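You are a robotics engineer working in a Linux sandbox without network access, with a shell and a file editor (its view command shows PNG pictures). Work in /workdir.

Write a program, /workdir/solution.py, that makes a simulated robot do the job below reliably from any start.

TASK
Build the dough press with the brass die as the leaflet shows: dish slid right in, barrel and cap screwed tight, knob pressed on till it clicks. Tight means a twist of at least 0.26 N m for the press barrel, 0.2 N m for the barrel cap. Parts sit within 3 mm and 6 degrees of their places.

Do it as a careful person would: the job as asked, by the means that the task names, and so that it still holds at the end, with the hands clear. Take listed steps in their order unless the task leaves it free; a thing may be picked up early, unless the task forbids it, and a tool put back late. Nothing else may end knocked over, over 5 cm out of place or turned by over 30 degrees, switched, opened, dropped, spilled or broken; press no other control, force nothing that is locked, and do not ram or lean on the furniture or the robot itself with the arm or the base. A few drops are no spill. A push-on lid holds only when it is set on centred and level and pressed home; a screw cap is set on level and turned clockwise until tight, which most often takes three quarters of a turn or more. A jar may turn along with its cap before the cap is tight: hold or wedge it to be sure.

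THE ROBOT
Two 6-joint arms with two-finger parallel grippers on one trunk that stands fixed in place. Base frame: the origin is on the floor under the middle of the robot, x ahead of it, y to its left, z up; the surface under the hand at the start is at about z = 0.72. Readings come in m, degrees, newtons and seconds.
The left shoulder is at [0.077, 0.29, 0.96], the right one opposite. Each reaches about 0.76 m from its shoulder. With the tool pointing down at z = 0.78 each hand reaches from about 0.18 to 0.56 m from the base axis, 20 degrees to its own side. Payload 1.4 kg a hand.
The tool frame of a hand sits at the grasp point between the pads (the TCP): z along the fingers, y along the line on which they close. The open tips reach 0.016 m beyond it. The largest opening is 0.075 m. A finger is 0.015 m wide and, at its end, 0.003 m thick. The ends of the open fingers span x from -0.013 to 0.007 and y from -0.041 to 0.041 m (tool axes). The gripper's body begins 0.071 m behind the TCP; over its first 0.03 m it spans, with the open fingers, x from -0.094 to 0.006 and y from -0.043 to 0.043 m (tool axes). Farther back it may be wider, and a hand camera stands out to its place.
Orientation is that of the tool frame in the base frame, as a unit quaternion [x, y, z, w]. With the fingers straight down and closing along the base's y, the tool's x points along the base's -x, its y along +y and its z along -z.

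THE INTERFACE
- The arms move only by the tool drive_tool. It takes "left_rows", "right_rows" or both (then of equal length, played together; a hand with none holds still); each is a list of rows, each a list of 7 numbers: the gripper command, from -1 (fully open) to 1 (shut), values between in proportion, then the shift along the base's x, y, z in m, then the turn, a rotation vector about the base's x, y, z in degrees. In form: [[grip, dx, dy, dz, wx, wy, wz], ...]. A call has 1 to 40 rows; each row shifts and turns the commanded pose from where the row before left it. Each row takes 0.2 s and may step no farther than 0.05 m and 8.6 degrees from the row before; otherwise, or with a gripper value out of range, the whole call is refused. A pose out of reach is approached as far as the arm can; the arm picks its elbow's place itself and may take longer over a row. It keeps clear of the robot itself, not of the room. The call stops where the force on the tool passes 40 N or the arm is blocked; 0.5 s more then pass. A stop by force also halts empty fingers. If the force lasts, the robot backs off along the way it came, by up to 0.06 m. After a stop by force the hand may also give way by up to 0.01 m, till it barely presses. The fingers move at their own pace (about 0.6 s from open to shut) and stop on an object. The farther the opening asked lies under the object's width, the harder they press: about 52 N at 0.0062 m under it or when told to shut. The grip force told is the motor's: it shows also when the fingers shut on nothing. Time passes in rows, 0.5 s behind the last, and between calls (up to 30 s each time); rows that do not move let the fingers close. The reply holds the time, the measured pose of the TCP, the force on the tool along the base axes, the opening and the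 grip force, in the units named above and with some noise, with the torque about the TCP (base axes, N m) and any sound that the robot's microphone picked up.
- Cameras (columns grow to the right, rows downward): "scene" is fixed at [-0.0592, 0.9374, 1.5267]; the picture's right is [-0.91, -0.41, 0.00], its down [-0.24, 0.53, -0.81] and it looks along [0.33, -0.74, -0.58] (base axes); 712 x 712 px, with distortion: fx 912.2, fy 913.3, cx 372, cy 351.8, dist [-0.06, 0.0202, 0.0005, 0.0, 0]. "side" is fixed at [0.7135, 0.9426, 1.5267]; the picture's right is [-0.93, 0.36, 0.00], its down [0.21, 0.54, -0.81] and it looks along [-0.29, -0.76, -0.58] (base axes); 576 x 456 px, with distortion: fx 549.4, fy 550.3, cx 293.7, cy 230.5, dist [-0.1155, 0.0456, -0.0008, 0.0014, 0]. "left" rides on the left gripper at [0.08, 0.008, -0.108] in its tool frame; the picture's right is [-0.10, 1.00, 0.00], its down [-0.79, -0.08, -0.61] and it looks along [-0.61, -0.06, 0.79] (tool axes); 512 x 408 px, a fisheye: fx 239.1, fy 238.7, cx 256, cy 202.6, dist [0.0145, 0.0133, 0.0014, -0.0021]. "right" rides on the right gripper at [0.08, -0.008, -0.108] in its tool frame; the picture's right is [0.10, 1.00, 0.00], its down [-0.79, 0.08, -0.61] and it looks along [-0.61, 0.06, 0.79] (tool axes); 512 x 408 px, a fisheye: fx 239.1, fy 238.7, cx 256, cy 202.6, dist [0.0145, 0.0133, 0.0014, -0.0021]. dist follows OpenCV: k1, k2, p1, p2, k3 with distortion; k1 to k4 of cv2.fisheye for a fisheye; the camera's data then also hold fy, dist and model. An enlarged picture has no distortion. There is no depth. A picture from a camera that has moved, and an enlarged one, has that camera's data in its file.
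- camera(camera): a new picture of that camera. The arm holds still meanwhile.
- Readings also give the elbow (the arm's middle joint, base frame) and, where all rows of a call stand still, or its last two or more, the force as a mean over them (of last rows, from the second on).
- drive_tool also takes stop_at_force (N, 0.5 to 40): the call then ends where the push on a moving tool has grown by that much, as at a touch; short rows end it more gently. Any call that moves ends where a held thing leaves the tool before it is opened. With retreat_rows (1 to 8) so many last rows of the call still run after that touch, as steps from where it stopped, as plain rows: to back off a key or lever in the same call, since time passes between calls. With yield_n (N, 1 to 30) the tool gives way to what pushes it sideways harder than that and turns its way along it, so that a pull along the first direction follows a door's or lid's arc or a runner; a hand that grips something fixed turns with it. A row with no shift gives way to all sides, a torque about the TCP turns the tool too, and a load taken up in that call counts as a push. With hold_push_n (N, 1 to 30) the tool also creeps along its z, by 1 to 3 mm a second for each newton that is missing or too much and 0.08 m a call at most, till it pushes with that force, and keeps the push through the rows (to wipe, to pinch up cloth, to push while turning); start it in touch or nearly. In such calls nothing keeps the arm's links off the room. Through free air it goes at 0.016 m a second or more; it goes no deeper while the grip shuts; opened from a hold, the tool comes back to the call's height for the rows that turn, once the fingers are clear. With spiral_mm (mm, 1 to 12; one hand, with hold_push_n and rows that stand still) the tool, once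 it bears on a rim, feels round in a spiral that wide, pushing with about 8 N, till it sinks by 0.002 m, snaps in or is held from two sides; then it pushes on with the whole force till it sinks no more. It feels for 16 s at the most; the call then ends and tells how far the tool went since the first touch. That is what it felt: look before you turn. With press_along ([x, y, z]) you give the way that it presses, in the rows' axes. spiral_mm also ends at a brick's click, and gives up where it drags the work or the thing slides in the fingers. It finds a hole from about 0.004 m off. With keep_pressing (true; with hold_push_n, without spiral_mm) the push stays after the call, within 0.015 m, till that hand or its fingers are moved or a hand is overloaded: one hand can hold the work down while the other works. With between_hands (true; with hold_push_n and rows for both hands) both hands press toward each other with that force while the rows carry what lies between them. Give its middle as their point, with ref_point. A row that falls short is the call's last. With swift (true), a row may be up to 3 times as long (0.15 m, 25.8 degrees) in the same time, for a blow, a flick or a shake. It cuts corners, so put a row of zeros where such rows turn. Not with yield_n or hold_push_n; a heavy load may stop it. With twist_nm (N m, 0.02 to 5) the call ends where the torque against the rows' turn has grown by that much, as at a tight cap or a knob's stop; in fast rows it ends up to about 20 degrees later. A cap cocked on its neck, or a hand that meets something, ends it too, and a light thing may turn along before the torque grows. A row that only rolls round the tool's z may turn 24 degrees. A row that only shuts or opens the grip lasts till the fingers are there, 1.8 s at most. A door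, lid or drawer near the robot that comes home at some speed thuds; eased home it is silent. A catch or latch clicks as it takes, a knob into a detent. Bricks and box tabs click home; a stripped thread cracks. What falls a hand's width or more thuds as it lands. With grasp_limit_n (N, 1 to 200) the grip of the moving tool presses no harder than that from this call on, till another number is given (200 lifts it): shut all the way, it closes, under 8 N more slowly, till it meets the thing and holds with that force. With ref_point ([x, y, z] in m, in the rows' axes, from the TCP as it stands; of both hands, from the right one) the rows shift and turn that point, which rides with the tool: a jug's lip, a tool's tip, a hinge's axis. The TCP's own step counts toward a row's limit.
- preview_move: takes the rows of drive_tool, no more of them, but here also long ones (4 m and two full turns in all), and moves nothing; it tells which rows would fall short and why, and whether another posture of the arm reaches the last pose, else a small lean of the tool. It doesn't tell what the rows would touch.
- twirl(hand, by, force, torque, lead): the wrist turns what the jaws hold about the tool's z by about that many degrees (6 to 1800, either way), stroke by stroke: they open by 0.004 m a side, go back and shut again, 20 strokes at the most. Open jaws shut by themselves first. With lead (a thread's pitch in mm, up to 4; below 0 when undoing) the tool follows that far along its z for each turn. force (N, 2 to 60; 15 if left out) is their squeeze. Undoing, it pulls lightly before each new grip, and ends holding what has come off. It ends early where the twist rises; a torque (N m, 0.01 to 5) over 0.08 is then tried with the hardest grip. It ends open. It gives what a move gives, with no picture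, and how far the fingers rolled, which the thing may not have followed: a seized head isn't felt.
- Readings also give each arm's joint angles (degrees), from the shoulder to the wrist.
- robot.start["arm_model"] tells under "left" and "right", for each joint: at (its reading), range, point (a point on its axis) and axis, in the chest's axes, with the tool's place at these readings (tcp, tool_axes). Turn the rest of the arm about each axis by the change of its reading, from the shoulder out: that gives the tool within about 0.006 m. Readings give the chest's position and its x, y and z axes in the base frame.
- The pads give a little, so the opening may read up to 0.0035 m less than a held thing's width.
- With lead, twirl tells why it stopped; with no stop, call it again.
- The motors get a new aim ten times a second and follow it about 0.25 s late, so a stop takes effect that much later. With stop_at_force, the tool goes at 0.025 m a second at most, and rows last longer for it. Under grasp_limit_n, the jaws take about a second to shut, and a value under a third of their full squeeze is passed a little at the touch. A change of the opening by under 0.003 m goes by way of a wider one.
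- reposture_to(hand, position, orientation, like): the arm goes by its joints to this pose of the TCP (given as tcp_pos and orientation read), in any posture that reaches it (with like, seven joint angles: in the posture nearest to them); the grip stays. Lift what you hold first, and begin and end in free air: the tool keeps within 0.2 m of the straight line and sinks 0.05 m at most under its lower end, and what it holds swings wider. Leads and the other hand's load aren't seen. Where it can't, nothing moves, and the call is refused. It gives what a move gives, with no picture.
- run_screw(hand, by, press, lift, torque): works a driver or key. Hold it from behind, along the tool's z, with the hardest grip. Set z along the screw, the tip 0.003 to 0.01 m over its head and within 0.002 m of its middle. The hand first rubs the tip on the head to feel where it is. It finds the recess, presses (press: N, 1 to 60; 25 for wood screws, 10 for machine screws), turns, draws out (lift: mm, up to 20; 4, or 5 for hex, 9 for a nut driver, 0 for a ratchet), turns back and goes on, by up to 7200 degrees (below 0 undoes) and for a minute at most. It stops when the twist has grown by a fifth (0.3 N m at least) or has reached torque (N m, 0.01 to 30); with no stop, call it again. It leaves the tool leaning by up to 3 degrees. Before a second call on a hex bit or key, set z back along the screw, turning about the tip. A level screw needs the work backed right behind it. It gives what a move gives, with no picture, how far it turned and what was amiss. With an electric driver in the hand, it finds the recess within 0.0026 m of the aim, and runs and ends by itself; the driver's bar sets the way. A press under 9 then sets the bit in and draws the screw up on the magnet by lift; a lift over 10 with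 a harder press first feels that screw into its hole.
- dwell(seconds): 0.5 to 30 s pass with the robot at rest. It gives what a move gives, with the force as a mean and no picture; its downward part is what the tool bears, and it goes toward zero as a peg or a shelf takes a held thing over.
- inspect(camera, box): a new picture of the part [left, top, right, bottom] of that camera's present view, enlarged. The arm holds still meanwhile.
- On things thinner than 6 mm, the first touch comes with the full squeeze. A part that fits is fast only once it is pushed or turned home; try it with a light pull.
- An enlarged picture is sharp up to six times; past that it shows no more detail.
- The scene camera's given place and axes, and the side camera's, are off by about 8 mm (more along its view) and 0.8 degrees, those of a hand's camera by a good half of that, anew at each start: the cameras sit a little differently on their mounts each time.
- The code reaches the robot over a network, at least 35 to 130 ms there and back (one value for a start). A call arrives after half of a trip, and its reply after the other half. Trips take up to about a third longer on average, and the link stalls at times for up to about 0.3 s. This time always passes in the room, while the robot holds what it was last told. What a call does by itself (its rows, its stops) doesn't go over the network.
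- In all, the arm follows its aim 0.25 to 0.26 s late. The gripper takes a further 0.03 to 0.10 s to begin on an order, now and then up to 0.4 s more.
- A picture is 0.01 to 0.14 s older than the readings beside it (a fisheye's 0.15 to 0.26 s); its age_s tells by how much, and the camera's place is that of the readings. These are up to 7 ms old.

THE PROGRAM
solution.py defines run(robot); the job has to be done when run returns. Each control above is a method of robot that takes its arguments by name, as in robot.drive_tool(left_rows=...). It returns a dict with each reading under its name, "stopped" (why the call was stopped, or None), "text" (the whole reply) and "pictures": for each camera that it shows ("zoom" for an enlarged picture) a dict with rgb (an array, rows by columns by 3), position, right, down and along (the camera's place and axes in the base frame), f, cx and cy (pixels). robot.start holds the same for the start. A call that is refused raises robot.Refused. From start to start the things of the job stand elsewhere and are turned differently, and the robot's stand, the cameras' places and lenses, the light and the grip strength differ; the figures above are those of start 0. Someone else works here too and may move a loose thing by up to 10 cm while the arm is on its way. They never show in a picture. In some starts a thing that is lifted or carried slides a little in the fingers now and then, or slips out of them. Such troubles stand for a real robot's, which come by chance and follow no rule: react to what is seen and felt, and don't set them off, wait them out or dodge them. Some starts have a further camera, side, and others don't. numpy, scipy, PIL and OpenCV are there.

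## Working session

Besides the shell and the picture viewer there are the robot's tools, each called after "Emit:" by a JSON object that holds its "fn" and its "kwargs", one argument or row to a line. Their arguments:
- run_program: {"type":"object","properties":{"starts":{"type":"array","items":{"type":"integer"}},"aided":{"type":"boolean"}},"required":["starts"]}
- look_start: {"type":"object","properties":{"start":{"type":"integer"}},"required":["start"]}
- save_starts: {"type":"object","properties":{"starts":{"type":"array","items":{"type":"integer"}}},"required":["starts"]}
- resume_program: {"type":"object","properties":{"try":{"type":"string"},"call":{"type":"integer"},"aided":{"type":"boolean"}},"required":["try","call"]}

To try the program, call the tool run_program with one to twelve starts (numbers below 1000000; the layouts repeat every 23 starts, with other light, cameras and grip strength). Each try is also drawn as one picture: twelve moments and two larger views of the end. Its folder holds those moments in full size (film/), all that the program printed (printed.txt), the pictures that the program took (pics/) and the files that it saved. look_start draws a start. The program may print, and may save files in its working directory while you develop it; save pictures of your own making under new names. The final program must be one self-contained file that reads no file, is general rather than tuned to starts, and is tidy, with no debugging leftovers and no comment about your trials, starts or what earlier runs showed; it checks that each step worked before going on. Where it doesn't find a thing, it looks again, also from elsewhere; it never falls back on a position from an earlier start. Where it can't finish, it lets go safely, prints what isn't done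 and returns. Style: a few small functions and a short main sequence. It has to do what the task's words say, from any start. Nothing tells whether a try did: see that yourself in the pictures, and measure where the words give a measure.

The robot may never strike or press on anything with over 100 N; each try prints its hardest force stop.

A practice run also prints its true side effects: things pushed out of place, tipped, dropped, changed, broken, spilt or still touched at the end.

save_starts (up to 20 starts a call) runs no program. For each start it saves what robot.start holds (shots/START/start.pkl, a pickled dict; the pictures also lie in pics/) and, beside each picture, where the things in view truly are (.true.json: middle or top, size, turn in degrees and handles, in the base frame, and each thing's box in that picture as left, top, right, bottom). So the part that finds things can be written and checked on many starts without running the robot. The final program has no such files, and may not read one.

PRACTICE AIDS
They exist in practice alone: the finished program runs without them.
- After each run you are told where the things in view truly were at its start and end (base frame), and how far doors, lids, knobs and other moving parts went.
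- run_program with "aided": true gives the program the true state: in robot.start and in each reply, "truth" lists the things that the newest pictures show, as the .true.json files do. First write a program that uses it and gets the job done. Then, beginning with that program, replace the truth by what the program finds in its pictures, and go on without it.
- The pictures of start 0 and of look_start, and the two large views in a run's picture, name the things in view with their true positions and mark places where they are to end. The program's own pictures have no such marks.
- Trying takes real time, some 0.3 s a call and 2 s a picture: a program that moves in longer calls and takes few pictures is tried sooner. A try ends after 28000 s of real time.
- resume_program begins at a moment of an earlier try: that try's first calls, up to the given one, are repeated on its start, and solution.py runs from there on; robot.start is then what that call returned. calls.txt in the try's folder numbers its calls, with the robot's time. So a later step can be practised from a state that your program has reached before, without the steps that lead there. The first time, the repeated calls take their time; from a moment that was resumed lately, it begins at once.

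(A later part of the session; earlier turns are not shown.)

View /workdir/v/scenes1.png

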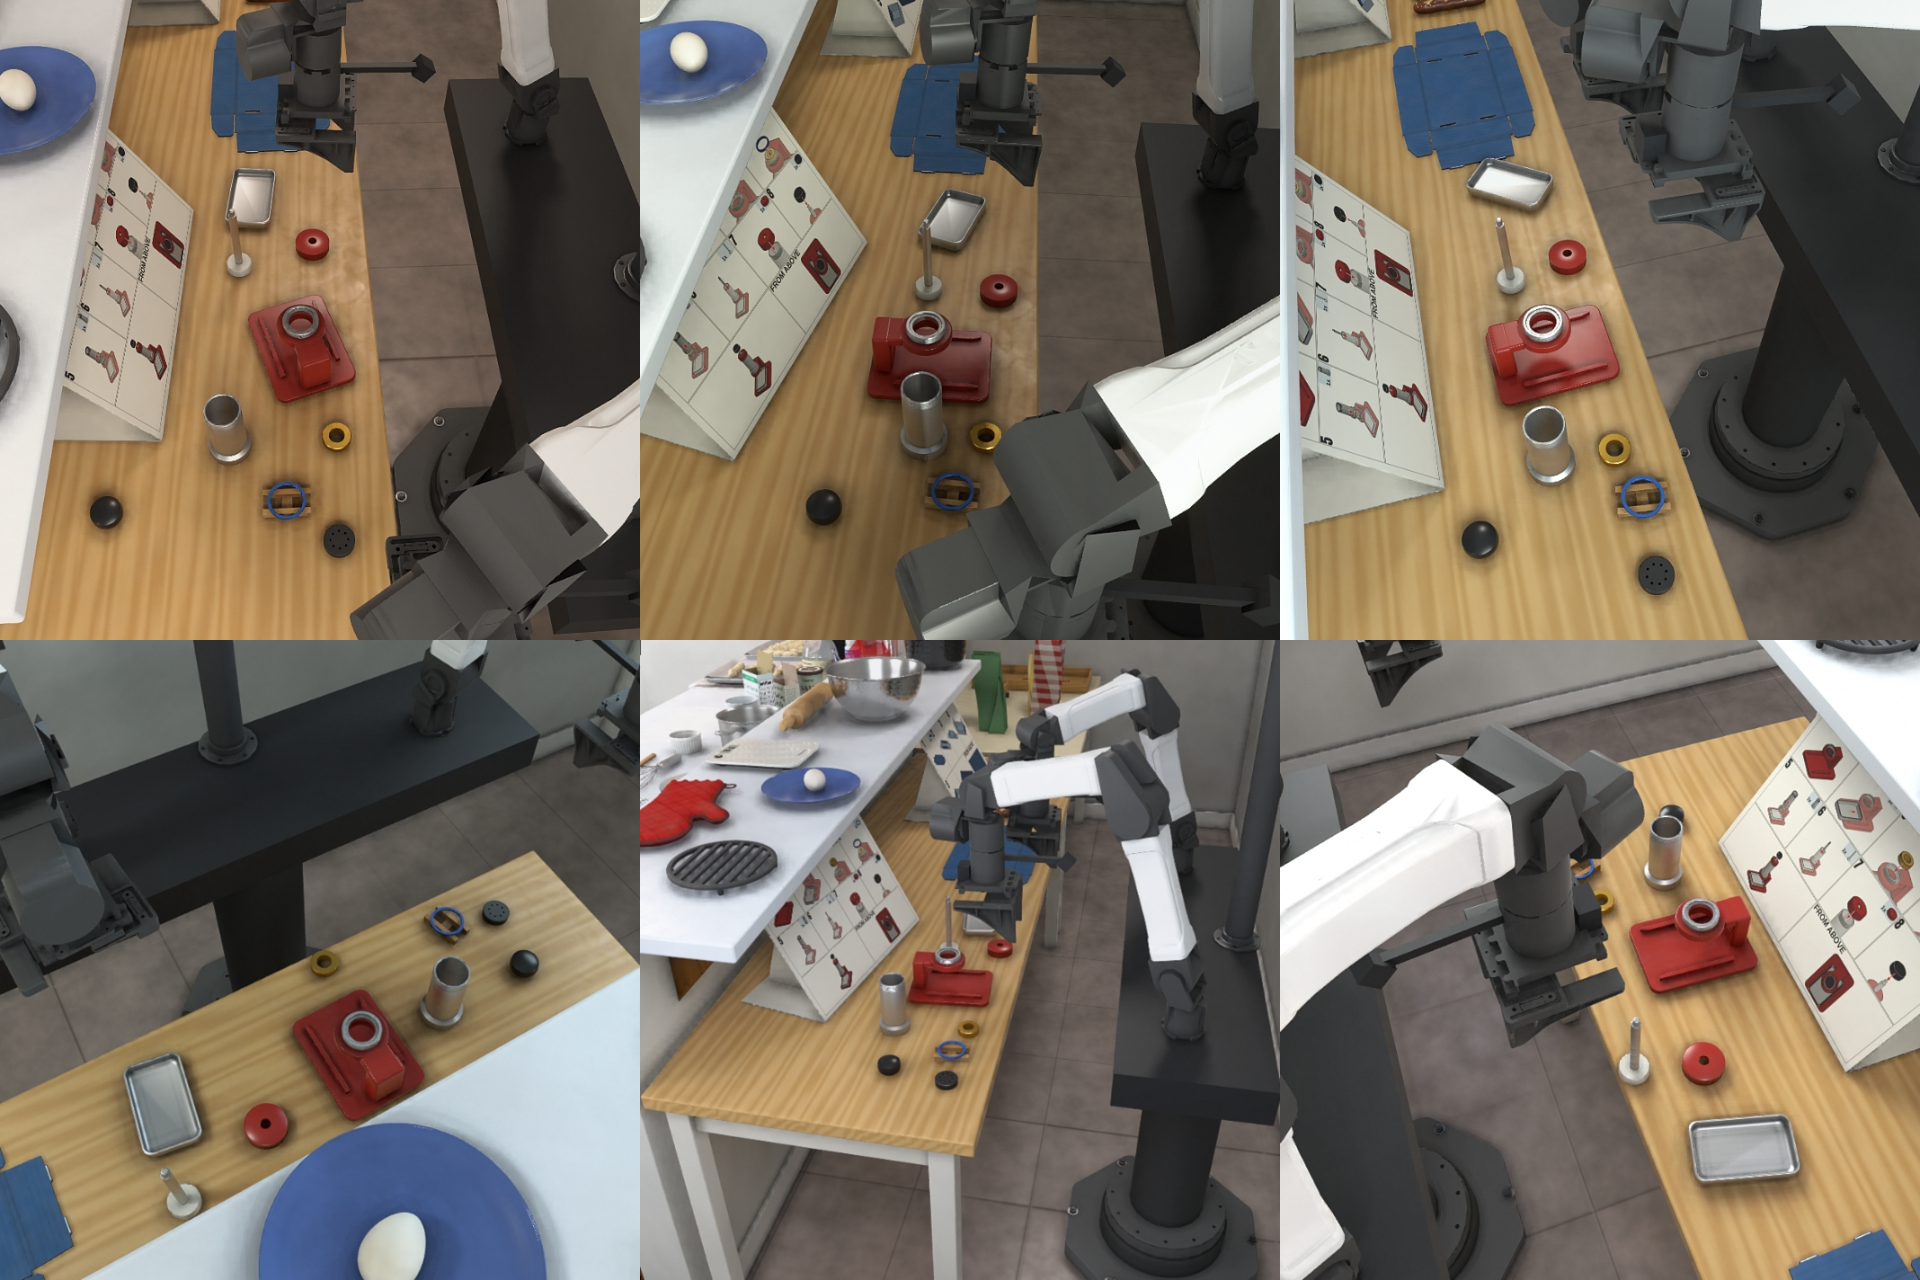

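```bash
cd /workdir; cat > solution.py <<'E'
import numpy as np, cv2
def run(robot):
    s=robot.start
    print(s.keys())
    c=s['pictures']['scene']
    def z(cam,box,name):
        r=robot.inspect(camera=cam,box=box)
        p=r['pictures']['zoom']
        print(name,{k:v for k,v in p.items() if k!='rgb'},p['rgb'].shape, r['time'])
        print(r['text'])
        cv2.imwrite(name+'.png',p['rgb'][...,::-1])
    z('scene',[440,110,712,380],'leafa')
    z('scene',[440,150,560,290],'leafb')
    z('scene',[520,130,660,290],'leafc')
    z('scene',[470,260,620,450],'leafd')
    z('scene',[560,230,712,450],'leafe')
    z('scene',[330,300,480,450],'stand')
    z('scene',[300,220,460,330],'parts')
E
```

```text
(no output)
```

Emit:
{"fn": "run_program", "kwargs": {
  "starts": [4],
  "aided": true
}}

```text
start 4: the program crashed; ended at 0 s after 1 calls; force stops 0; side effects: none; picture: runs/003_start4/film.png
truly, at the start (base frame, m): press stand middle [0.56, -0.03, 0.762], turned -90.0 degrees; catch dish middle [0.578, -0.276, 0.729], turned 124.0 degrees; stick die middle [0.475, 0.088, 0.726], turned -36.0 degrees; press gasket middle [0.564, 0.192, 0.734], turned -84.0 degrees; press plunger middle [0.465, -0.36, 0.787], turned -109.0 degrees; press barrel middle [0.633, 0.093, 0.774], turned -59.0 degrees; barrel cap middle [0.469, -0.158, 0.728], turned -71.0 degrees; palm knob middle [0.556, 0.289, 0.732], turned -92.0 degrees; noodle die middle [0.49, 0.245, 0.726], turned -90.0 degrees; gasket rest middle [0.564, 0.192, 0.726], turned -84.0 degrees
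truly, at the end (base frame, m): press stand middle [0.56, -0.03, 0.762], turned -90.0 degrees; catch dish middle [0.578, -0.276, 0.729], turned 124.0 degrees; stick die middle [0.475, 0.088, 0.726], turned -36.0 degrees; press gasket middle [0.564, 0.192, 0.734], turned -84.0 degrees; press plunger middle [0.465, -0.36, 0.787], turned -109.0 degrees; press barrel middle [0.633, 0.093, 0.774], turned -59.0 degrees; barrel cap middle [0.469, -0.158, 0.728], turned -71.0 degrees; palm knob middle [0.556, 0.289, 0.732], turned -92.0 degrees; noodle die middle [0.49, 0.245, 0.726], turned -90.0 degrees; gasket rest middle [0.564, 0.192, 0.726], turned -84.0 degrees
dict_keys(['stopped', 'text', 'time', 'left_tcp_pos', 'left_orientation', 'left_contact_force', 'left_wrist_torque', 'left_finger_gap', 'left_grasp_force', 'left_joint angles', 'left_elbow', 'right_tcp_pos', 'right_orientation', 'right_contact_force', 'right_wrist_torque', 'right_finger_gap', 'right_grasp_force', 'right_joint angles', 'right_elbow', 'chest position', 'chest axes', 'truth', 'pictures', 'arm_model'])
Traceback (most recent call last):
  File "solution.py", line 12, in run
    z('scene',[440,110,712,380],'leafa')
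    ~^^^^^^^^^^^^^^^^^^^^^^^^^^^^^^^^^^^
  File "solution.py", line 9, in z
    print(name,{k:v for k,v in p.items() if k!='rgb'},p['rgb'].shape, r['time'])
                                                                      ~^^^^^^^^
KeyError: 'time'
```

```bash
cd /workdir; cat > solution.py <<'E'
import numpy as np, cv2
def run(robot):
    s=robot.start
    def z(cam,box,name):
        r=robot.inspect(camera=cam,box=box)
        p=r['pictures']['zoom']
        print(name,{k:v for k,v in p.items() if k!='rgb'},p['rgb'].shape, list(r.keys()))
        print(r['text'])
        cv2.imwrite(name+'.png',p['rgb'][...,::-1])
    z('scene',[440,170,712,470],'leafa')
    z('scene',[450,180,590,330],'leafb')
    z('scene',[560,210,712,360],'leafc')
    z('scene',[510,300,680,470],'leafd')
    z('scene',[335,300,475,420],'stand')
    z('scene',[300,220,460,360],'parts')
    z('right',[200,200,400,400],'rz')
E
```

```text
(no output)
```

Emit:
{"fn": "run_program", "kwargs": {
  "starts": [4],
  "aided": true
}}

```text
start 4: the program ran to its end; ended at 1 s after 7 calls; force stops 0; side effects: none; picture: runs/004_start4/film.png
truly, at the start (base frame, m): press stand middle [0.56, -0.03, 0.762], turned -90.0 degrees; catch dish middle [0.578, -0.276, 0.729], turned 124.0 degrees; stick die middle [0.475, 0.088, 0.726], turned -36.0 degrees; press gasket middle [0.564, 0.192, 0.734], turned -84.0 degrees; press plunger middle [0.465, -0.36, 0.787], turned -109.0 degrees; press barrel middle [0.633, 0.093, 0.774], turned -59.0 degrees; barrel cap middle [0.469, -0.158, 0.728], turned -71.0 degrees; palm knob middle [0.556, 0.289, 0.732], turned -92.0 degrees; noodle die middle [0.49, 0.245, 0.726], turned -90.0 degrees; gasket rest middle [0.564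, 0.192, 0.726], turned -84.0 degrees
truly, at the end (base frame, m): press stand middle [0.56, -0.03, 0.762], turned -90.0 degrees; catch dish middle [0.578, -0.276, 0.729], turned 124.0 degrees; stick die middle [0.475, 0.088, 0.726], turned -36.0 degrees; press gasket middle [0.564, 0.192, 0.734], turned -84.0 degrees; press plunger middle [0.465, -0.36, 0.787], turned -109.0 degrees; press barrel middle [0.633, 0.093, 0.774], turned -59.0 degrees; barrel cap middle [0.469, -0.158, 0.728], turned -71.0 degrees; palm knob middle [0.556, 0.289, 0.732], turned -92.0 degrees; noodle die middle [0.49, 0.245, 0.726], turned -90.0 degrees; gasket rest middle [0.564, 0.192, 0.726], turned -84.0 degrees
2, 3) ['stopped', 'text', '2.35 times; it has an f, cx and cy of its own', 'truth', 'pictures']
2.35 times; it has an f, cx and cy of its own
leafb {'position': array([ 0.1854, -0.9422,  1.6858]), 'right': array([ 0.9446, -0.3282,  0.    ]), 'down': array([-0.2235, -0.6432, -0.7324]), 'along': array([ 0.2404,  0.6918, -0.6809]), 'f': 4306.9, 'cx': -345.8, 'cy': 814.9, 'age_s': 0.074} (712, 712, 3) ['stopped', 'text', '4.72 times; it has an f, cx and cy of its own', 'truth', 'pictures']
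4.72 times; it has an f, cx and cy of its own
leafc {'position': array([ 0.1854, -0.9422,  1.6858]), 'right': array([ 0.9446, -0.3282,  0.    ]), 'down': array([-0.2235, -0.6432, -0.7324]), 'along': array([ 0.2404,  0.6918, -0.6809]), 'f': 4195.4, 'cx': -866.9, 'cy': 666.0, 'age_s': 0.098} (712, 712, 3) ['stopped', 'text', '4.60 times; it has an f, cx and cy of its own', 'truth', 'pictures']
4.60 times; it has an f, cx and cy of its own
leafd {'position': array([ 0.1854, -0.9422,  1.6858]), 'right': array([ 0.9446, -0.3282,  0.    ]), 'down': array([-0.2235, -0.6432, -0.7324]), 'along': array([ 0.2404,  0.6918, -0.6809]), 'f': 3773.6, 'cx': -571.8, 'cy': 217.8, 'age_s': 0.091} (712, 712, 3) ['stopped', 'text', '4.14 times; it has an f, cx and cy of its own', 'truth', 'pictures']
4.14 times; it has an f, cx and cy of its own
stand {'position': array([ 0.1854, -0.9422,  1.6858]), 'right': array([ 0.9446, -0.3282,  0.    ]), 'down': array([-0.2235, -0.6432, -0.7324]), 'along': array([ 0.2404,  0.6918, -0.6809]), 'f': 4634.3, 'cx': 187.8, 'cy': 314.3, 'age_s': 0.115} (712, 712, 3) ['stopped', 'text', '5.08 times; it has an f, cx and cy of its own', 'truth', 'pictures']
5.08 times; it has an f, cx and cy of its own
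parts {'position': array([ 0.1854, -0.9422,  1.6858]), 'right': array([ 0.9446, -0.3282,  0.    ]), 'down': array([-0.2235, -0.6432, -0.7324]), 'along': array([ 0.2404,  0.6918, -0.6809]), 'f': 4052.6, 'cx': 320.3, 'cy': 630.7, 'age_s': 0.062} (712, 712, 3) ['stopped', 'text', '4.44 times; it has an f, cx and cy of its own', 'truth', 'pictures']
4.44 times; it has an f, cx and cy of its own
rz {'position': array([ 0.2127, -0.1678,  1.0986]), 'right': array([-0.0963,  0.9954,  0.004 ]), 'down': array([0.7908, 0.0741, 0.6076]), 'along': array([ 0.6044,  0.0616, -0.7943]), 'f': 406.0, 'cx': 133.4, 'cy': 4.7, 'age_s': 0.187} (512, 512, 3) ['stopped', 'text', '1.70 times; it has an f, cx and cy of its own', 'truth', 'pictures']
1.70 times; it has an f, cx and cy of its own
```

View /workdir/v/a.png

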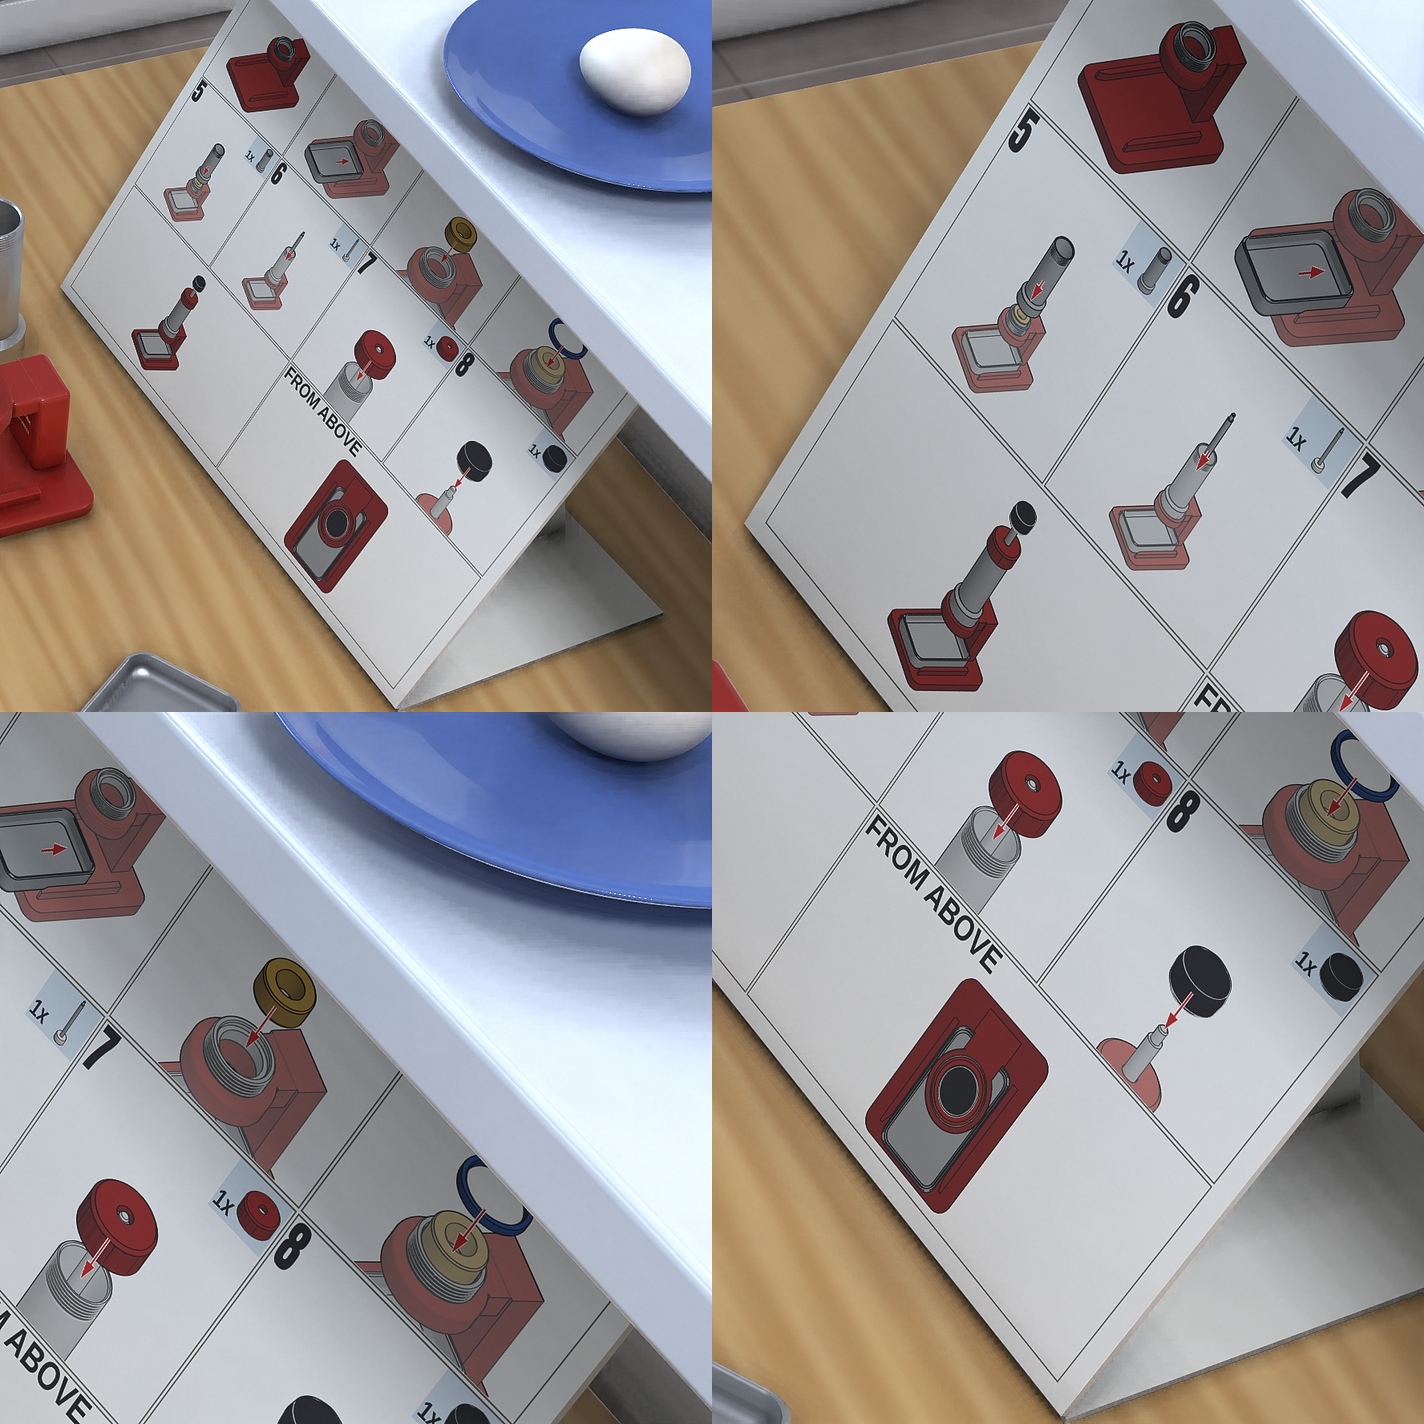

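View /workdir/v/b.png

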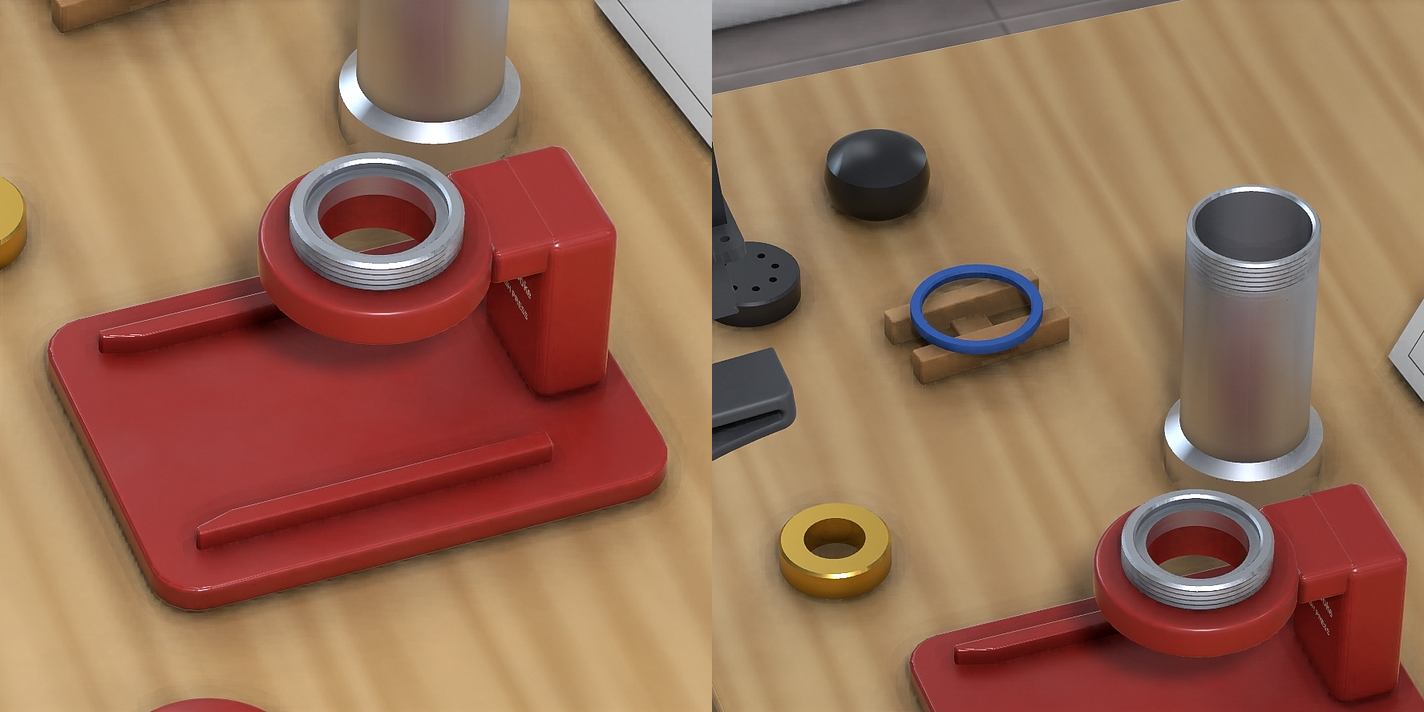

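```bash
cd /workdir; mkdir -p dev; cat > dev/base0.py <<'E'
import numpy as np, cv2, pickle, time
from scipy.spatial.transform import Rotation as Rot
DOWN=np.diag([-1.,1,-1])
def Rz(d): return Rot.from_euler('z',d,degrees=True).as_matrix()
class B:
    def __init__(s,robot):
        s.r=robot; s.st=dict(robot.start); s.log=[]
        s.cmd={h:s.pose(h) for h in('left','right')}; s.grip={'left':-1,'right':-1}
        s.truth={t['name']:t for t in robot.start.get('truth',[])}
    def pose(s,h): return np.array(s.st[h+'_tcp_pos']),Rot.from_quat(s.st[h+'_orientation']).as_matrix()
    def call(s,name,**k):
        t=time.time()
        r=getattr(s.r,name)(**k); s.st.update({a:b for a,b in r.items()})
        s.dt=time.time()-t
        return r
    def go(s,h,p,R,step=0.03,rs=7,still=0,**k):
        p0,R0=s.cmd[h]; d=np.array(p)-p0; w=Rot.from_matrix(R@R0.T).as_rotvec(degrees=True)
        n=int(max(1,np.ceil(np.linalg.norm(d)/step),np.ceil(np.linalg.norm(w)/rs)))
        rows=[[s.grip[h],*(d/n).tolist(),*(w/n).tolist()]]*n+[[s.grip[h],0,0,0,0,0,0]]*still
        r=s.call('drive_tool',**{h+'_rows':rows},**k)
        s.cmd[h]=(np.array(p,float),R)
        pm,Rm=s.pose(h)
        print(h,'cmd',np.round(p,4),'err mm',np.round((pm-p)*1e3,1),'rot',np.round(Rot.from_matrix(Rm@R.T).as_rotvec(degrees=True),2),'F',r[h+'_contact_force'],r[h+'_wrist_torque'],r['stopped'],'t',r['time'],'real %.1f'%s.dt,list(r.get('pictures',{})))
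        return r
    def snap(s,cam,box=None,tag=''):
        r=s.call('camera',camera=cam) if box is None else s.call('inspect',camera=cam,box=box)
        p=r['pictures'][cam if box is None else 'zoom']
        s.log.append(dict(cam=cam,box=box,tag=tag,pic=p,st={a:b for a,b in s.st.items() if a not in('pictures','truth')},cmd=dict(s.cmd)))
        return p
    def save(s):
        pickle.dump(dict(log=s.log,truth=s.truth),open('log.pkl','wb'))
E
cat dev/base0.py > solution.py; cat >> solution.py <<'E'
def run(robot):
    b=B(robot)
    c=np.array(b.truth['press stand']['centre'])
    p0,R0=b.cmd['left']
    r=b.go('left',p0,R0); print(r['text'])
    r=b.go('left',p0,R0)
    r=b.go('left',[c[0]-0.02,c[1]+0.05,0.93],DOWN); print(r['text'])
    b.snap('left'); print('real',b.dt)
    for i in range(3): b.go('left',*b.cmd['left'])
    for i in range(6): b.go('left',b.cmd['left'][0]+[0.001,0,0],DOWN)
    for i in range(6): b.go('left',b.cmd['left'][0]+[-0.001,0,0],DOWN)
    for i in range(6): b.go('left',b.cmd['left'][0]+[0,0.001,0],DOWN)
    for i in range(6): b.go('left',b.cmd['left'][0]+[0,-0.001,0],DOWN)
    for i in range(6): b.go('left',b.cmd['left'][0]+[0,0,0.002],DOWN)
    for i in range(6): b.go('left',b.cmd['left'][0]+[0,0,-0.002],DOWN)
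    b.go('left',[c[0]+0.01,c[1],0.85],DOWN)
    b.snap('left'); b.snap('left',[176,120,336,280]); print('real',b.dt)
    b.snap('left',[130,80,390,340])
    b.grip['left']=1; b.go('left',*b.cmd['left'],still=3)
    b.snap('left');b.snap('left',[206,130,306,230])
    b.snap('scene'); b.snap('side')
    b.grip['left']=-1
    b.go('left',[c[0]-0.05,c[1],0.92],Rot.from_euler('y',-25,degrees=True).as_matrix()@DOWN)
    b.snap('left')
    b.save()
E
```

```text
(no output)
```

Emit:
{"fn": "run_program", "kwargs": {
  "starts": [0],
  "aided": true
}}

```text
start 0: the program ran to its end; ended at 38 s after 54 calls; force stops 0; side effects: none; picture: runs/005_start0/film.png
truly, at the start (base frame, m): press stand middle [0.41, 0.062, 0.762], turned -89.0 degrees; catch dish middle [0.378, -0.179, 0.729], turned -71.0 degrees; stick die middle [0.332, 0.186, 0.726], turned -84.0 degrees; press gasket middle [0.314, 0.278, 0.734], turned -88.0 degrees; press plunger middle [0.485, -0.315, 0.787], turned 14.0 degrees; press barrel middle [0.429, 0.187, 0.774], turned 23.0 degrees; barrel cap middle [0.339, -0.072, 0.728], turned 1.0 degrees; palm knob middle [0.447, 0.324, 0.732], turned 130.0 degrees; gasket rest middle [0.314, 0.278, 0.726], turned -88.0 degrees; blue tray left inner wall middle [0.42, -0.388, 0.721], turned to 0.0 degrees (shut 90.0, open 0.0); noodle die middle [0.34, 0.345, 0.726], turned -90.0 degrees; blue tray left wall top middle [0.42, -0.415, 0.721], turned to 0.0 degrees (shut 90.0, open 0.0); blue tray left front ear middle [0.331, -0.441, 0.721], turned to 0.0 degrees (shut 90.0, open 0.0); blue tray left outer wall middle [0.42, -0.443, 0.721], turned to 0.0 degrees (shut 90.0, open 0.0); leaflet middle [0.659, 0.001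, 0.853], turned -99.0 degrees; egg middle [0.707, -0.103, 1.076], turned 17.0 degrees
truly, at the end (base frame, m): press stand middle [0.41, 0.062, 0.762], turned -89.0 degrees; catch dish middle [0.378, -0.179, 0.729], turned -71.0 degrees; stick die middle [0.332, 0.186, 0.726], turned -84.0 degrees; press gasket middle [0.314, 0.278, 0.734], turned -88.0 degrees; press plunger middle [0.485, -0.315, 0.787], turned 14.0 degrees; press barrel middle [0.429, 0.187, 0.774], turned 23.0 degrees; barrel cap middle [0.339, -0.072, 0.728], turned 1.0 degrees; palm knob middle [0.447, 0.324, 0.732], turned 130.0 degrees; gasket rest middle [0.314, 0.278, 0.726], turned -88.0 degrees; leaflet middle [0.659, 0.001, 0.853], turned -99.0 degrees; blue tray left inner wall middle [0.42, -0.388, 0.721], turned to 0.0 degrees (shut 90.0, open 0.0); noodle die middle [0.34, 0.345, 0.726], turned -90.0 degrees; blue tray left wall top middle [0.42, -0.415, 0.721], turned to 0.0 degrees (shut 90.0, open 0.0); blue tray left front ear middle [0.331, -0.441, 0.721], turned to 0.0 degrees (shut 90.0, open 0.0); blue tray left outer wall middle [0.42, -0.443, 0.721], turned to 0.0 degrees (shut 90.0, open 0.0); egg middle [0.707, -0.103, 1.076], turned 17.0 degrees
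truly, parts that move: blue tray left inner wall turns from 90 (shut) to 0 (open) degrees: 0 at the start, 0 to 0 on the way, 0 at the end; blue tray left wall top turns from 90 (shut) to 0 (open) degrees: 0 at the start, 0 to 0 on the way, 0 at the end; blue tray left front ear turns from 90 (shut) to 0 (open) degrees: 0 at the start, 0 to 0 on the way, 0 at the end; blue tray left outer wall turns from 90 (shut) to 0 (open) degrees: 0 at the start, 0 to 0 on the way, 0 at the end
r mm [-0.7  1.8 -0.9] rot [ 0.11  0.23 -0.11] F [-0.5, -0.3, -1.1] [0.0, 0.0, -0.01] None t 22.1 real 1.8 []
left cmd [0.39  0.113 0.93 ] err mm [-0.6  2.8 -0.8] rot [ 0.11  0.23 -0.11] F [-1.1, -0.5, -0.7] [-0.01, -0.01, 0.01] None t 22.9 real 0.9 []
left cmd [0.39  0.112 0.93 ] err mm [-0.5  2.   0.2] rot [ 0.    0.   -0.11] F [-1.3, 0.6, -0.2] [0.01, -0.01, -0.01] None t 23.6 real 0.9 []
left cmd [0.39  0.112 0.932] err mm [0.4 1.5 0.7] rot [-0.11 -0.23 -0.11] F [-1.7, 1.0, 0.2] [0.0, -0.04, -0.02] None t 24.4 real 0.8 []
left cmd [0.39  0.112 0.934] err mm [ 0.2  1.8 -0.2] rot [-0.11 -0.11 -0.11] F [-1.7, 1.2, -0.4] [-0.01, -0.01, -0.01] None t 25.1 real 0.9 []
left cmd [0.39  0.112 0.936] err mm [ 0.3  1.9 -0.4] rot [-0.11 -0.23 -0.11] F [-0.5, 1.1, -0.3] [0.03, -0.04, -0.02] None t 25.9 real 0.6 []
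left cmd [0.39  0.112 0.938] err mm [-0.6  2.1 -0.4] rot [ 0.    0.   -0.11] F [-1.8, 0.9, -1.2] [-0.01, 0.0, -0.02] None t 26.7 real 0.8 []
left cmd [0.39  0.112 0.94 ] err mm [0.2 1.7 0.4] rot [-0.11 -0.23 -0.11] F [0.0, 0.6, 0.2] [-0.01, -0.05, -0.04] None t 27.4 real 1.6 []
left cmd [0.39  0.112 0.942] err mm [1.4 1.  1.9] rot [-0.23 -0.46 -0.11] F [2.0, -1.3, 0.3] [0.02, 0.02, -0.03] None t 28.2 real 0.9 []
left cmd [0.39  0.112 0.94 ] err mm [1.1 0.6 2.9] rot [-0.23 -0.46 -0.11] F [0.6, -1.0, 0.8] [0.0, 0.0, -0.04] None t 28.9 real 0.9 []
left cmd [0.39  0.112 0.938] err mm [0.6 1.2 2.5] rot [-0.11 -0.23 -0.11] F [-3.5, 1.0, 0.3] [0.04, -0.03, -0.04] None t 29.7 real 0.6 []
left cmd [0.39  0.112 0.936] err mm [0.4 1.1 2.5] rot [-0.11 -0.23 -0.11] F [0.5, -0.4, 0.4] [0.0, 0.03, -0.03] None t 30.5 real 0.6 []
left cmd [0.39  0.112 0.934] err mm [0.8 0.9 2.9] rot [-0.11 -0.23 -0.11] F [-0.9, -0.7, 0.5] [0.05, 0.02, -0.01] None t 31.2 real 0.9 []
left cmd [0.39  0.112 0.932] err mm [0.9 0.6 2.7] rot [-0.11 -0.23 -0.11] F [0.6, -0.8, 0.1] [0.03, -0.04, -0.02] None t 32.0 real 0.8 []
left cmd [0.39  0.112 0.93 ] err mm [-0.3  0.8  1. ] rot [ 0.    0.   -0.11] F [-0.5, 0.3, 0.3] [-0.01, 0.0, -0.02] None t 32.8 real 1.5 []
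left cmd [0.42  0.062 0.85 ] err mm [-0.5  3.   1.1] rot [ 0.    0.   -0.11] F [-4.4, 3.4, 0.1] [0.0, 0.0, -0.03] None t 34.1 real 1.0 []
real 1.1316535472869873
left cmd [0.42  0.062 0.85 ] err mm [-0.2  2.2  1.1] rot [ 0.   -0.11 -0.23] F [-1.3, 1.5, -0.5] [0.01, 0.04, -0.02] None t 36.1 real 1.5 []
left cmd [0.36  0.062 0.92 ] err mm [-0.2  0.4 -3.1] rot [-0.09  0.29 -0.14] F [2.1, -2.8, 1.0] [0.03, 0.03, -0.05] None t 37.8 real 1.3 []
```

```bash
cd /workdir; head -75 runs/005_start0/printed.txt | cut -c1-200; cat > dev/mont.py <<'E'
import sys,cv2,numpy as np
def mont(ims,out,cols=3,size=600,labels=None):
    t=[]
    for i,im in enumerate(ims):
        h,w=im.shape[:2]; s=size/max(h,w)
        im=cv2.resize(im,None,fx=s,fy=s,interpolation=cv2.INTER_AREA if s<1 else cv2.INTER_CUBIC)
        c=np.zeros((size,size,3),np.uint8); c[:im.shape[0],:im.shape[1]]=im[:size,:size]
        if labels: cv2.putText(c,str(labels[i]),(4,16),0,0.5,(0,255,255),1)
        t.append(c)
    while len(t)%cols: t.append(np.zeros_like(t[0]))
    cv2.imwrite(out,np.vstack([np.hstack(t[i:i+cols]) for i in range(0,len(t),cols)]))
if __name__=='__main__':
    out,cols,size=sys.argv[1],int(sys.argv[2]),int(sys.argv[3]); fs=sys.argv[4:]
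    mont([cv2.imread(f) for f in fs],out,cols,size,['/'.join(f.split('/')[-3:]) for f in fs])
E
ls runs/005_start0/pics/*.png; python3 dev/mont.py v/a.png 3 560 $(ls runs/005_start0/pics/*.png | grep -v 000_)
```

```text
left cmd [0.3042 0.1401 0.9888] err mm [0.1 0.1 0. ] rot [0. 0. 0.] F [-0.5, -0.3, -0.1] [0.01, 0.02, -0.02] None t 0.8 real 0.8 []
time: 0.8
left_tcp_pos: [0.3043, 0.1402, 0.9888]
left_orientation: [0.0, 1.0, 0.001, 0.002]
left_contact_force: [-0.5, -0.3, -0.1]
left_mean force: [0.09, 0.23, -0.26]
left_wrist_torque: [0.01, 0.02, -0.02]
left_finger_gap: 0.0749
left_grasp_force: 0.0
left_joint angles: [29.1, 12.5, 0.0, 88.7, 78.7, 90.2, 29.1]
left_elbow: [0.1278, 0.2631, 1.2182]
right_tcp_pos: [0.3541, -0.1745, 0.9542]
right_orientation: [0.001, 1.0, 0.002, -0.002]
right_contact_force: [0.6, 0.4, -0.8]
right_mean force: [0.5, -0.13, 0.12]
right_wrist_torque: [0.02, -0.01, -0.02]
right_finger_gap: 0.075
right_grasp_force: 0.1
right_joint angles: [20.2, 19.7, 0.0, 87.3, 73.1, 89.7, 20.3]
right_elbow: [0.1642, -0.2593, 1.2072]
left joints allow a turn about the tool's z of: [150.0, -90.0]
chest position: [0.0001, -0.0, 0.9601]
chest axes: [[1.0, 0.0, 0.0], [0.0, 1.0, 0.0], [0.0, 0.0, 1.0]]
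left cmd [0.3042 0.1401 0.9888] err mm [0.1 0.1 0. ] rot [0. 0. 0.] F [0.1, -0.4, 0.5] [-0.01, 0.02, 0.02] None t 1.6 real 1.0 []
left cmd [0.39  0.112 0.93 ] err mm [-2.1  1.2  1.6] rot [ 0.11 -0.23  0.  ] F [-5.2, 2.4, -0.9] [0.01, -0.01, -0.01] None t 2.9 real 1.1 []
time: 2.9
left_tcp_pos: [0.3879, 0.1132, 0.9316]
left_orientation: [0.0, 1.0, 0.001, 0.002]
left_contact_force: [-5.2, 2.4, -0.9]
left_wrist_torque: [0.01, -0.01, -0.01]
left_finger_gap: 0.0749
left_grasp_force: 0.1
left_joint angles: [26.8, 33.0, 0.0, 72.9, 74.0, 90.2, 26.8]
left_elbow: [0.2057, 0.2256, 1.1811]
right_tcp_pos: [0.3541, -0.1745, 0.9542]
right_orientation: [0.001, 1.0, 0.002, -0.002]
right_contact_force: [0.2, -0.4, 0.6]
right_wrist_torque: [0.01, -0.02, 0.01]
right_finger_gap: 0.075
right_grasp_force: 0.0
right_joint angles: [20.2, 19.7, 0.0, 87.3, 73.1, 89.7, 20.3]
right_elbow: [0.1642, -0.2593, 1.2072]
left joints allow a turn about the tool's z of: [150.0, -90.0]
chest position: [0.0001, -0.0, 0.9601]
chest axes: [[1.0, 0.0, 0.0], [0.0, 1.0, 0.0], [0.0, 0.0, 1.0]]
real 1.5509872436523438
left cmd [0.39  0.112 0.93 ] err mm [-2.   0.9  1.7] rot [ 0.11 -0.34  0.  ] F [-2.2, 0.2, -1.0] [-0.04, 0.0, -0.02] None t 3.8 real 0.9 []
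left cmd [0.39  0.112 0.93 ] err mm [-2.   1.   1.7] rot [ 0.11 -0.34  0.  ] F [-1.6, -0.1, -0.4] [-0.02, 0.0, 0.02] None t 4.5 real 0.6 []
left cmd [0.39  0.112 0.93 ] err mm [-2.   1.   1.7] rot [ 0.11 -0.34  0.  ] F [-1.1, 0.8, -0.1] [-0.04, 0.02, 0.0] None t 5.3 real 0.7 []
left cmd [0.391 0.112 0.93 ] err mm [-1.5  0.3  1.8] rot [ 0.11 -0.34  0.  ] F [-0.7, -0.3, 0.7] [0.02, 0.0, 0.04] None t 6.0 real 1.6 []
left cmd [0.392 0.112 0.93 ] err mm [-1.1 -0.6  1.6] rot [ 0.11 -0.34  0.  ] F [-1.8, 1.4, -0.4] [-0.02, -0.01, 0.02] None t 6.8 real 0.6 []
left cmd [0.393 0.112 0.93 ] err mm [-2.  -0.6  1.6] rot [ 0.   -0.34  0.  ] F [-1.8, 0.8, 0.1] [-0.02, -0.02, 0.03] None t 7.6 real 0.8 []
left cmd [0.394 0.112 0.93 ] err mm [-1.9 -0.7  1.3] rot [ 0.   -0.46  0.  ] F [-1.8, 0.7, 0.3] [-0.06, -0.02, 0.01] None t 8.3 real 0.7 []
left cmd [0.395 0.112 0.93 ] err mm [-1.5 -0.5  1.4] rot [ 0.   -0.34  0.  ] F [-2.7, 0.8, -1.8] [-0.03, -0.02, 0.05] None t 9.1 real 0.6 []
left cmd [0.396 0.112 0.93 ] err mm [-1.6 -1.3  1.2] rot [ 0.   -0.46  0.  ] F [-1.9, 0.6, -0.9] [-0.03, 0.0, 0.01] None t 9.9 real 0.9 []
left cmd [0.395 0.112 0.93 ] err mm [ 0.1 -0.8  1.2] rot [ 0.   -0.46  0.11] F [1.5, -1.0, -0.1] [0.01, 0.0, 0.01] None t 10.6 real 0.7 []
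left cmd [0.394 0.112 0.93 ] err mm [ 0.4 -0.6  0.9] rot [-0.11 -0.34  0.11] F [0.5, -0.9, 1.3] [0.02, -0.02, 0.0] None t 11.4 real 1.7 []
left cmd [0.393 0.112 0.93 ] err mm [ 0.2 -0.5  0.8] rot [ 0.   -0.11  0.  ] F [0.2, -0.7, -0.7] [-0.01, 0.01, 0.06] None t 12.2 real 0.8 []
left cmd [0.392 0.112 0.93 ] err mm [-0.5  0.2 -1.4] rot [0.23 0.34 0.  ] F [1.2, -0.8, -0.3] [0.04, 0.0, -0.01] None t 12.9 real 0.8 []
left cmd [0.391 0.112 0.93 ] err mm [-0.4  0.7 -2.1] rot [0.23 0.34 0.  ] F [4.9, -2.9, 1.0] [0.04, 0.02, 0.03] None t 13.7 real 0.8 []
left cmd [0.39  0.112 0.93 ] err mm [-1.   0.7 -2.1] rot [0.23 0.34 0.  ] F [1.8, -0.8, 0.4] [0.03, 0.04, 0.0] None t 14.4 real 0.8 []
left cmd [0.39  0.113 0.93 ] err mm [-1.3  0.2 -2.1] rot [0.23 0.34 0.  ] F [0.3, 0.1, 0.8] [-0.01, 0.05, 0.0] None t 15.2 real 0.9 []
left cmd [0.39  0.114 0.93 ] err mm [-0.6 -0.1 -2.1] rot [0.23 0.34 0.  ] F [1.9, -0.5, 0.4] [-0.01, 0.02, -0.01] None t 16.0 real 0.9 []
left cmd [0.39  0.115 0.93 ] err mm [-0.9 -0.1 -2.1] rot [0.23 0.34 0.11] F [2.1, -1.0, 1.0] [-0.01, -0.01, 0.01] None t 16.8 real 1.5 []
left cmd [0.39  0.116 0.93 ] err mm [-1.  -0.1 -1.7] rot [0.23 0.34 0.11] F [1.5, -1.3, -0.2] [-0.03, 0.02, 0.01] None t 17.5 real 0.9 []
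left cmd [0.39  0.117 0.93 ] err mm [-1.  -0.1 -2. ] rot [0.23 0.34 0.  ] F [3.4, -1.9, -0.2] [0.01, 0.0, -0.01] None t 18.3 real 0.9 []
left cmd [0.39  0.118 0.93 ] err mm [-0.5 -0.1 -1.8] rot [0.23 0.34 0.11] F [1.7, -0.9, -0.6] [0.0, 0.0, 0.03] None t 19.0 real 0.9 []
left cmd [0.39  0.117 0.93 ] err mm [-1.3  0.3 -1.8] rot [0.23 0.46 0.  ] F [-1.3, 0.4, -2.2] [0.02, -0.01, -0.02] None t 19.8 real 0.9 []
left cmd [0.39  0.116 0.93 ] err mm [-1.7  0.1 -2.3] rot [ 0.23  0.34 -0.11] F [-0.3, 0.5, 0.8] [0.01, 0.03, -0.04] None t 20.6 real 0.8 []
left cmd [0.39  0.115 0.93 ] err mm [-1.5  1.7 -1.9] rot [ 0.23  0.34 -0.11] F [-1.2, 0.6, 0.0] [0.02, 0.01, 0.01] None t 21.3 real 0.9 []
left cmd [0.39  0.114 0.93 ] err mm [-0.7  1.8 -0.9] rot [ 0.11  0.23 -0.11] F [-0.5, -0.3, -1.1] [0.0, 0.0, -0.01] None t 22.1 real 1.8 []
left cmd [0.39  0.113 0.93 ] err mm [-0.6  2.8 -0.8] rot [ 0.11  0.23 -0.11] F [-1.1, -0.5, -0.7] [-0.01, -0.01, 0.01] None t 22.9 real 0.9 []
left cmd [0.39  0.112 0.93 ] err mm [-0.5  2.   0.2] rot [ 0.    0.   -0.11] F [-1.3, 0.6, -0.2] [0.01, -0.01, -0.01] None t 23.6 real 0.9 []
left cmd [0.39  0.112 0.932] err mm [0.4 1.5 0.7] rot [-0.11 -0.23 -0.11] F [-1.7, 1.0, 0.2] [0.0, -0.04, -0.02] None t 24.4 real 0.8 []
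left cmd [0.39  0.112 0.934] err mm [ 0.2  1.8 -0.2] rot [-0.11 -0.11 -0.11] F [-1.7, 1.2, -0.4] [-0.01, -0.01, -0.01] None t 25.1 real 0.9 []
runs/005_start0/pics/000_left.png
runs/005_start0/pics/000_right.png
runs/005_start0/pics/000_scene.png
runs/005_start0/pics/000_side.png
runs/005_start0/pics/004_left.png
runs/005_start0/pics/051_left.png
runs/005_start0/pics/052_zoom.png
runs/005_start0/pics/053_zoom.png
runs/005_start0/pics/055_left.png
runs/005_start0/pics/056_zoom.png
runs/005_start0/pics/057_scene.png
runs/005_start0/pics/058_side.png
runs/005_start0/pics/060_left.png
```

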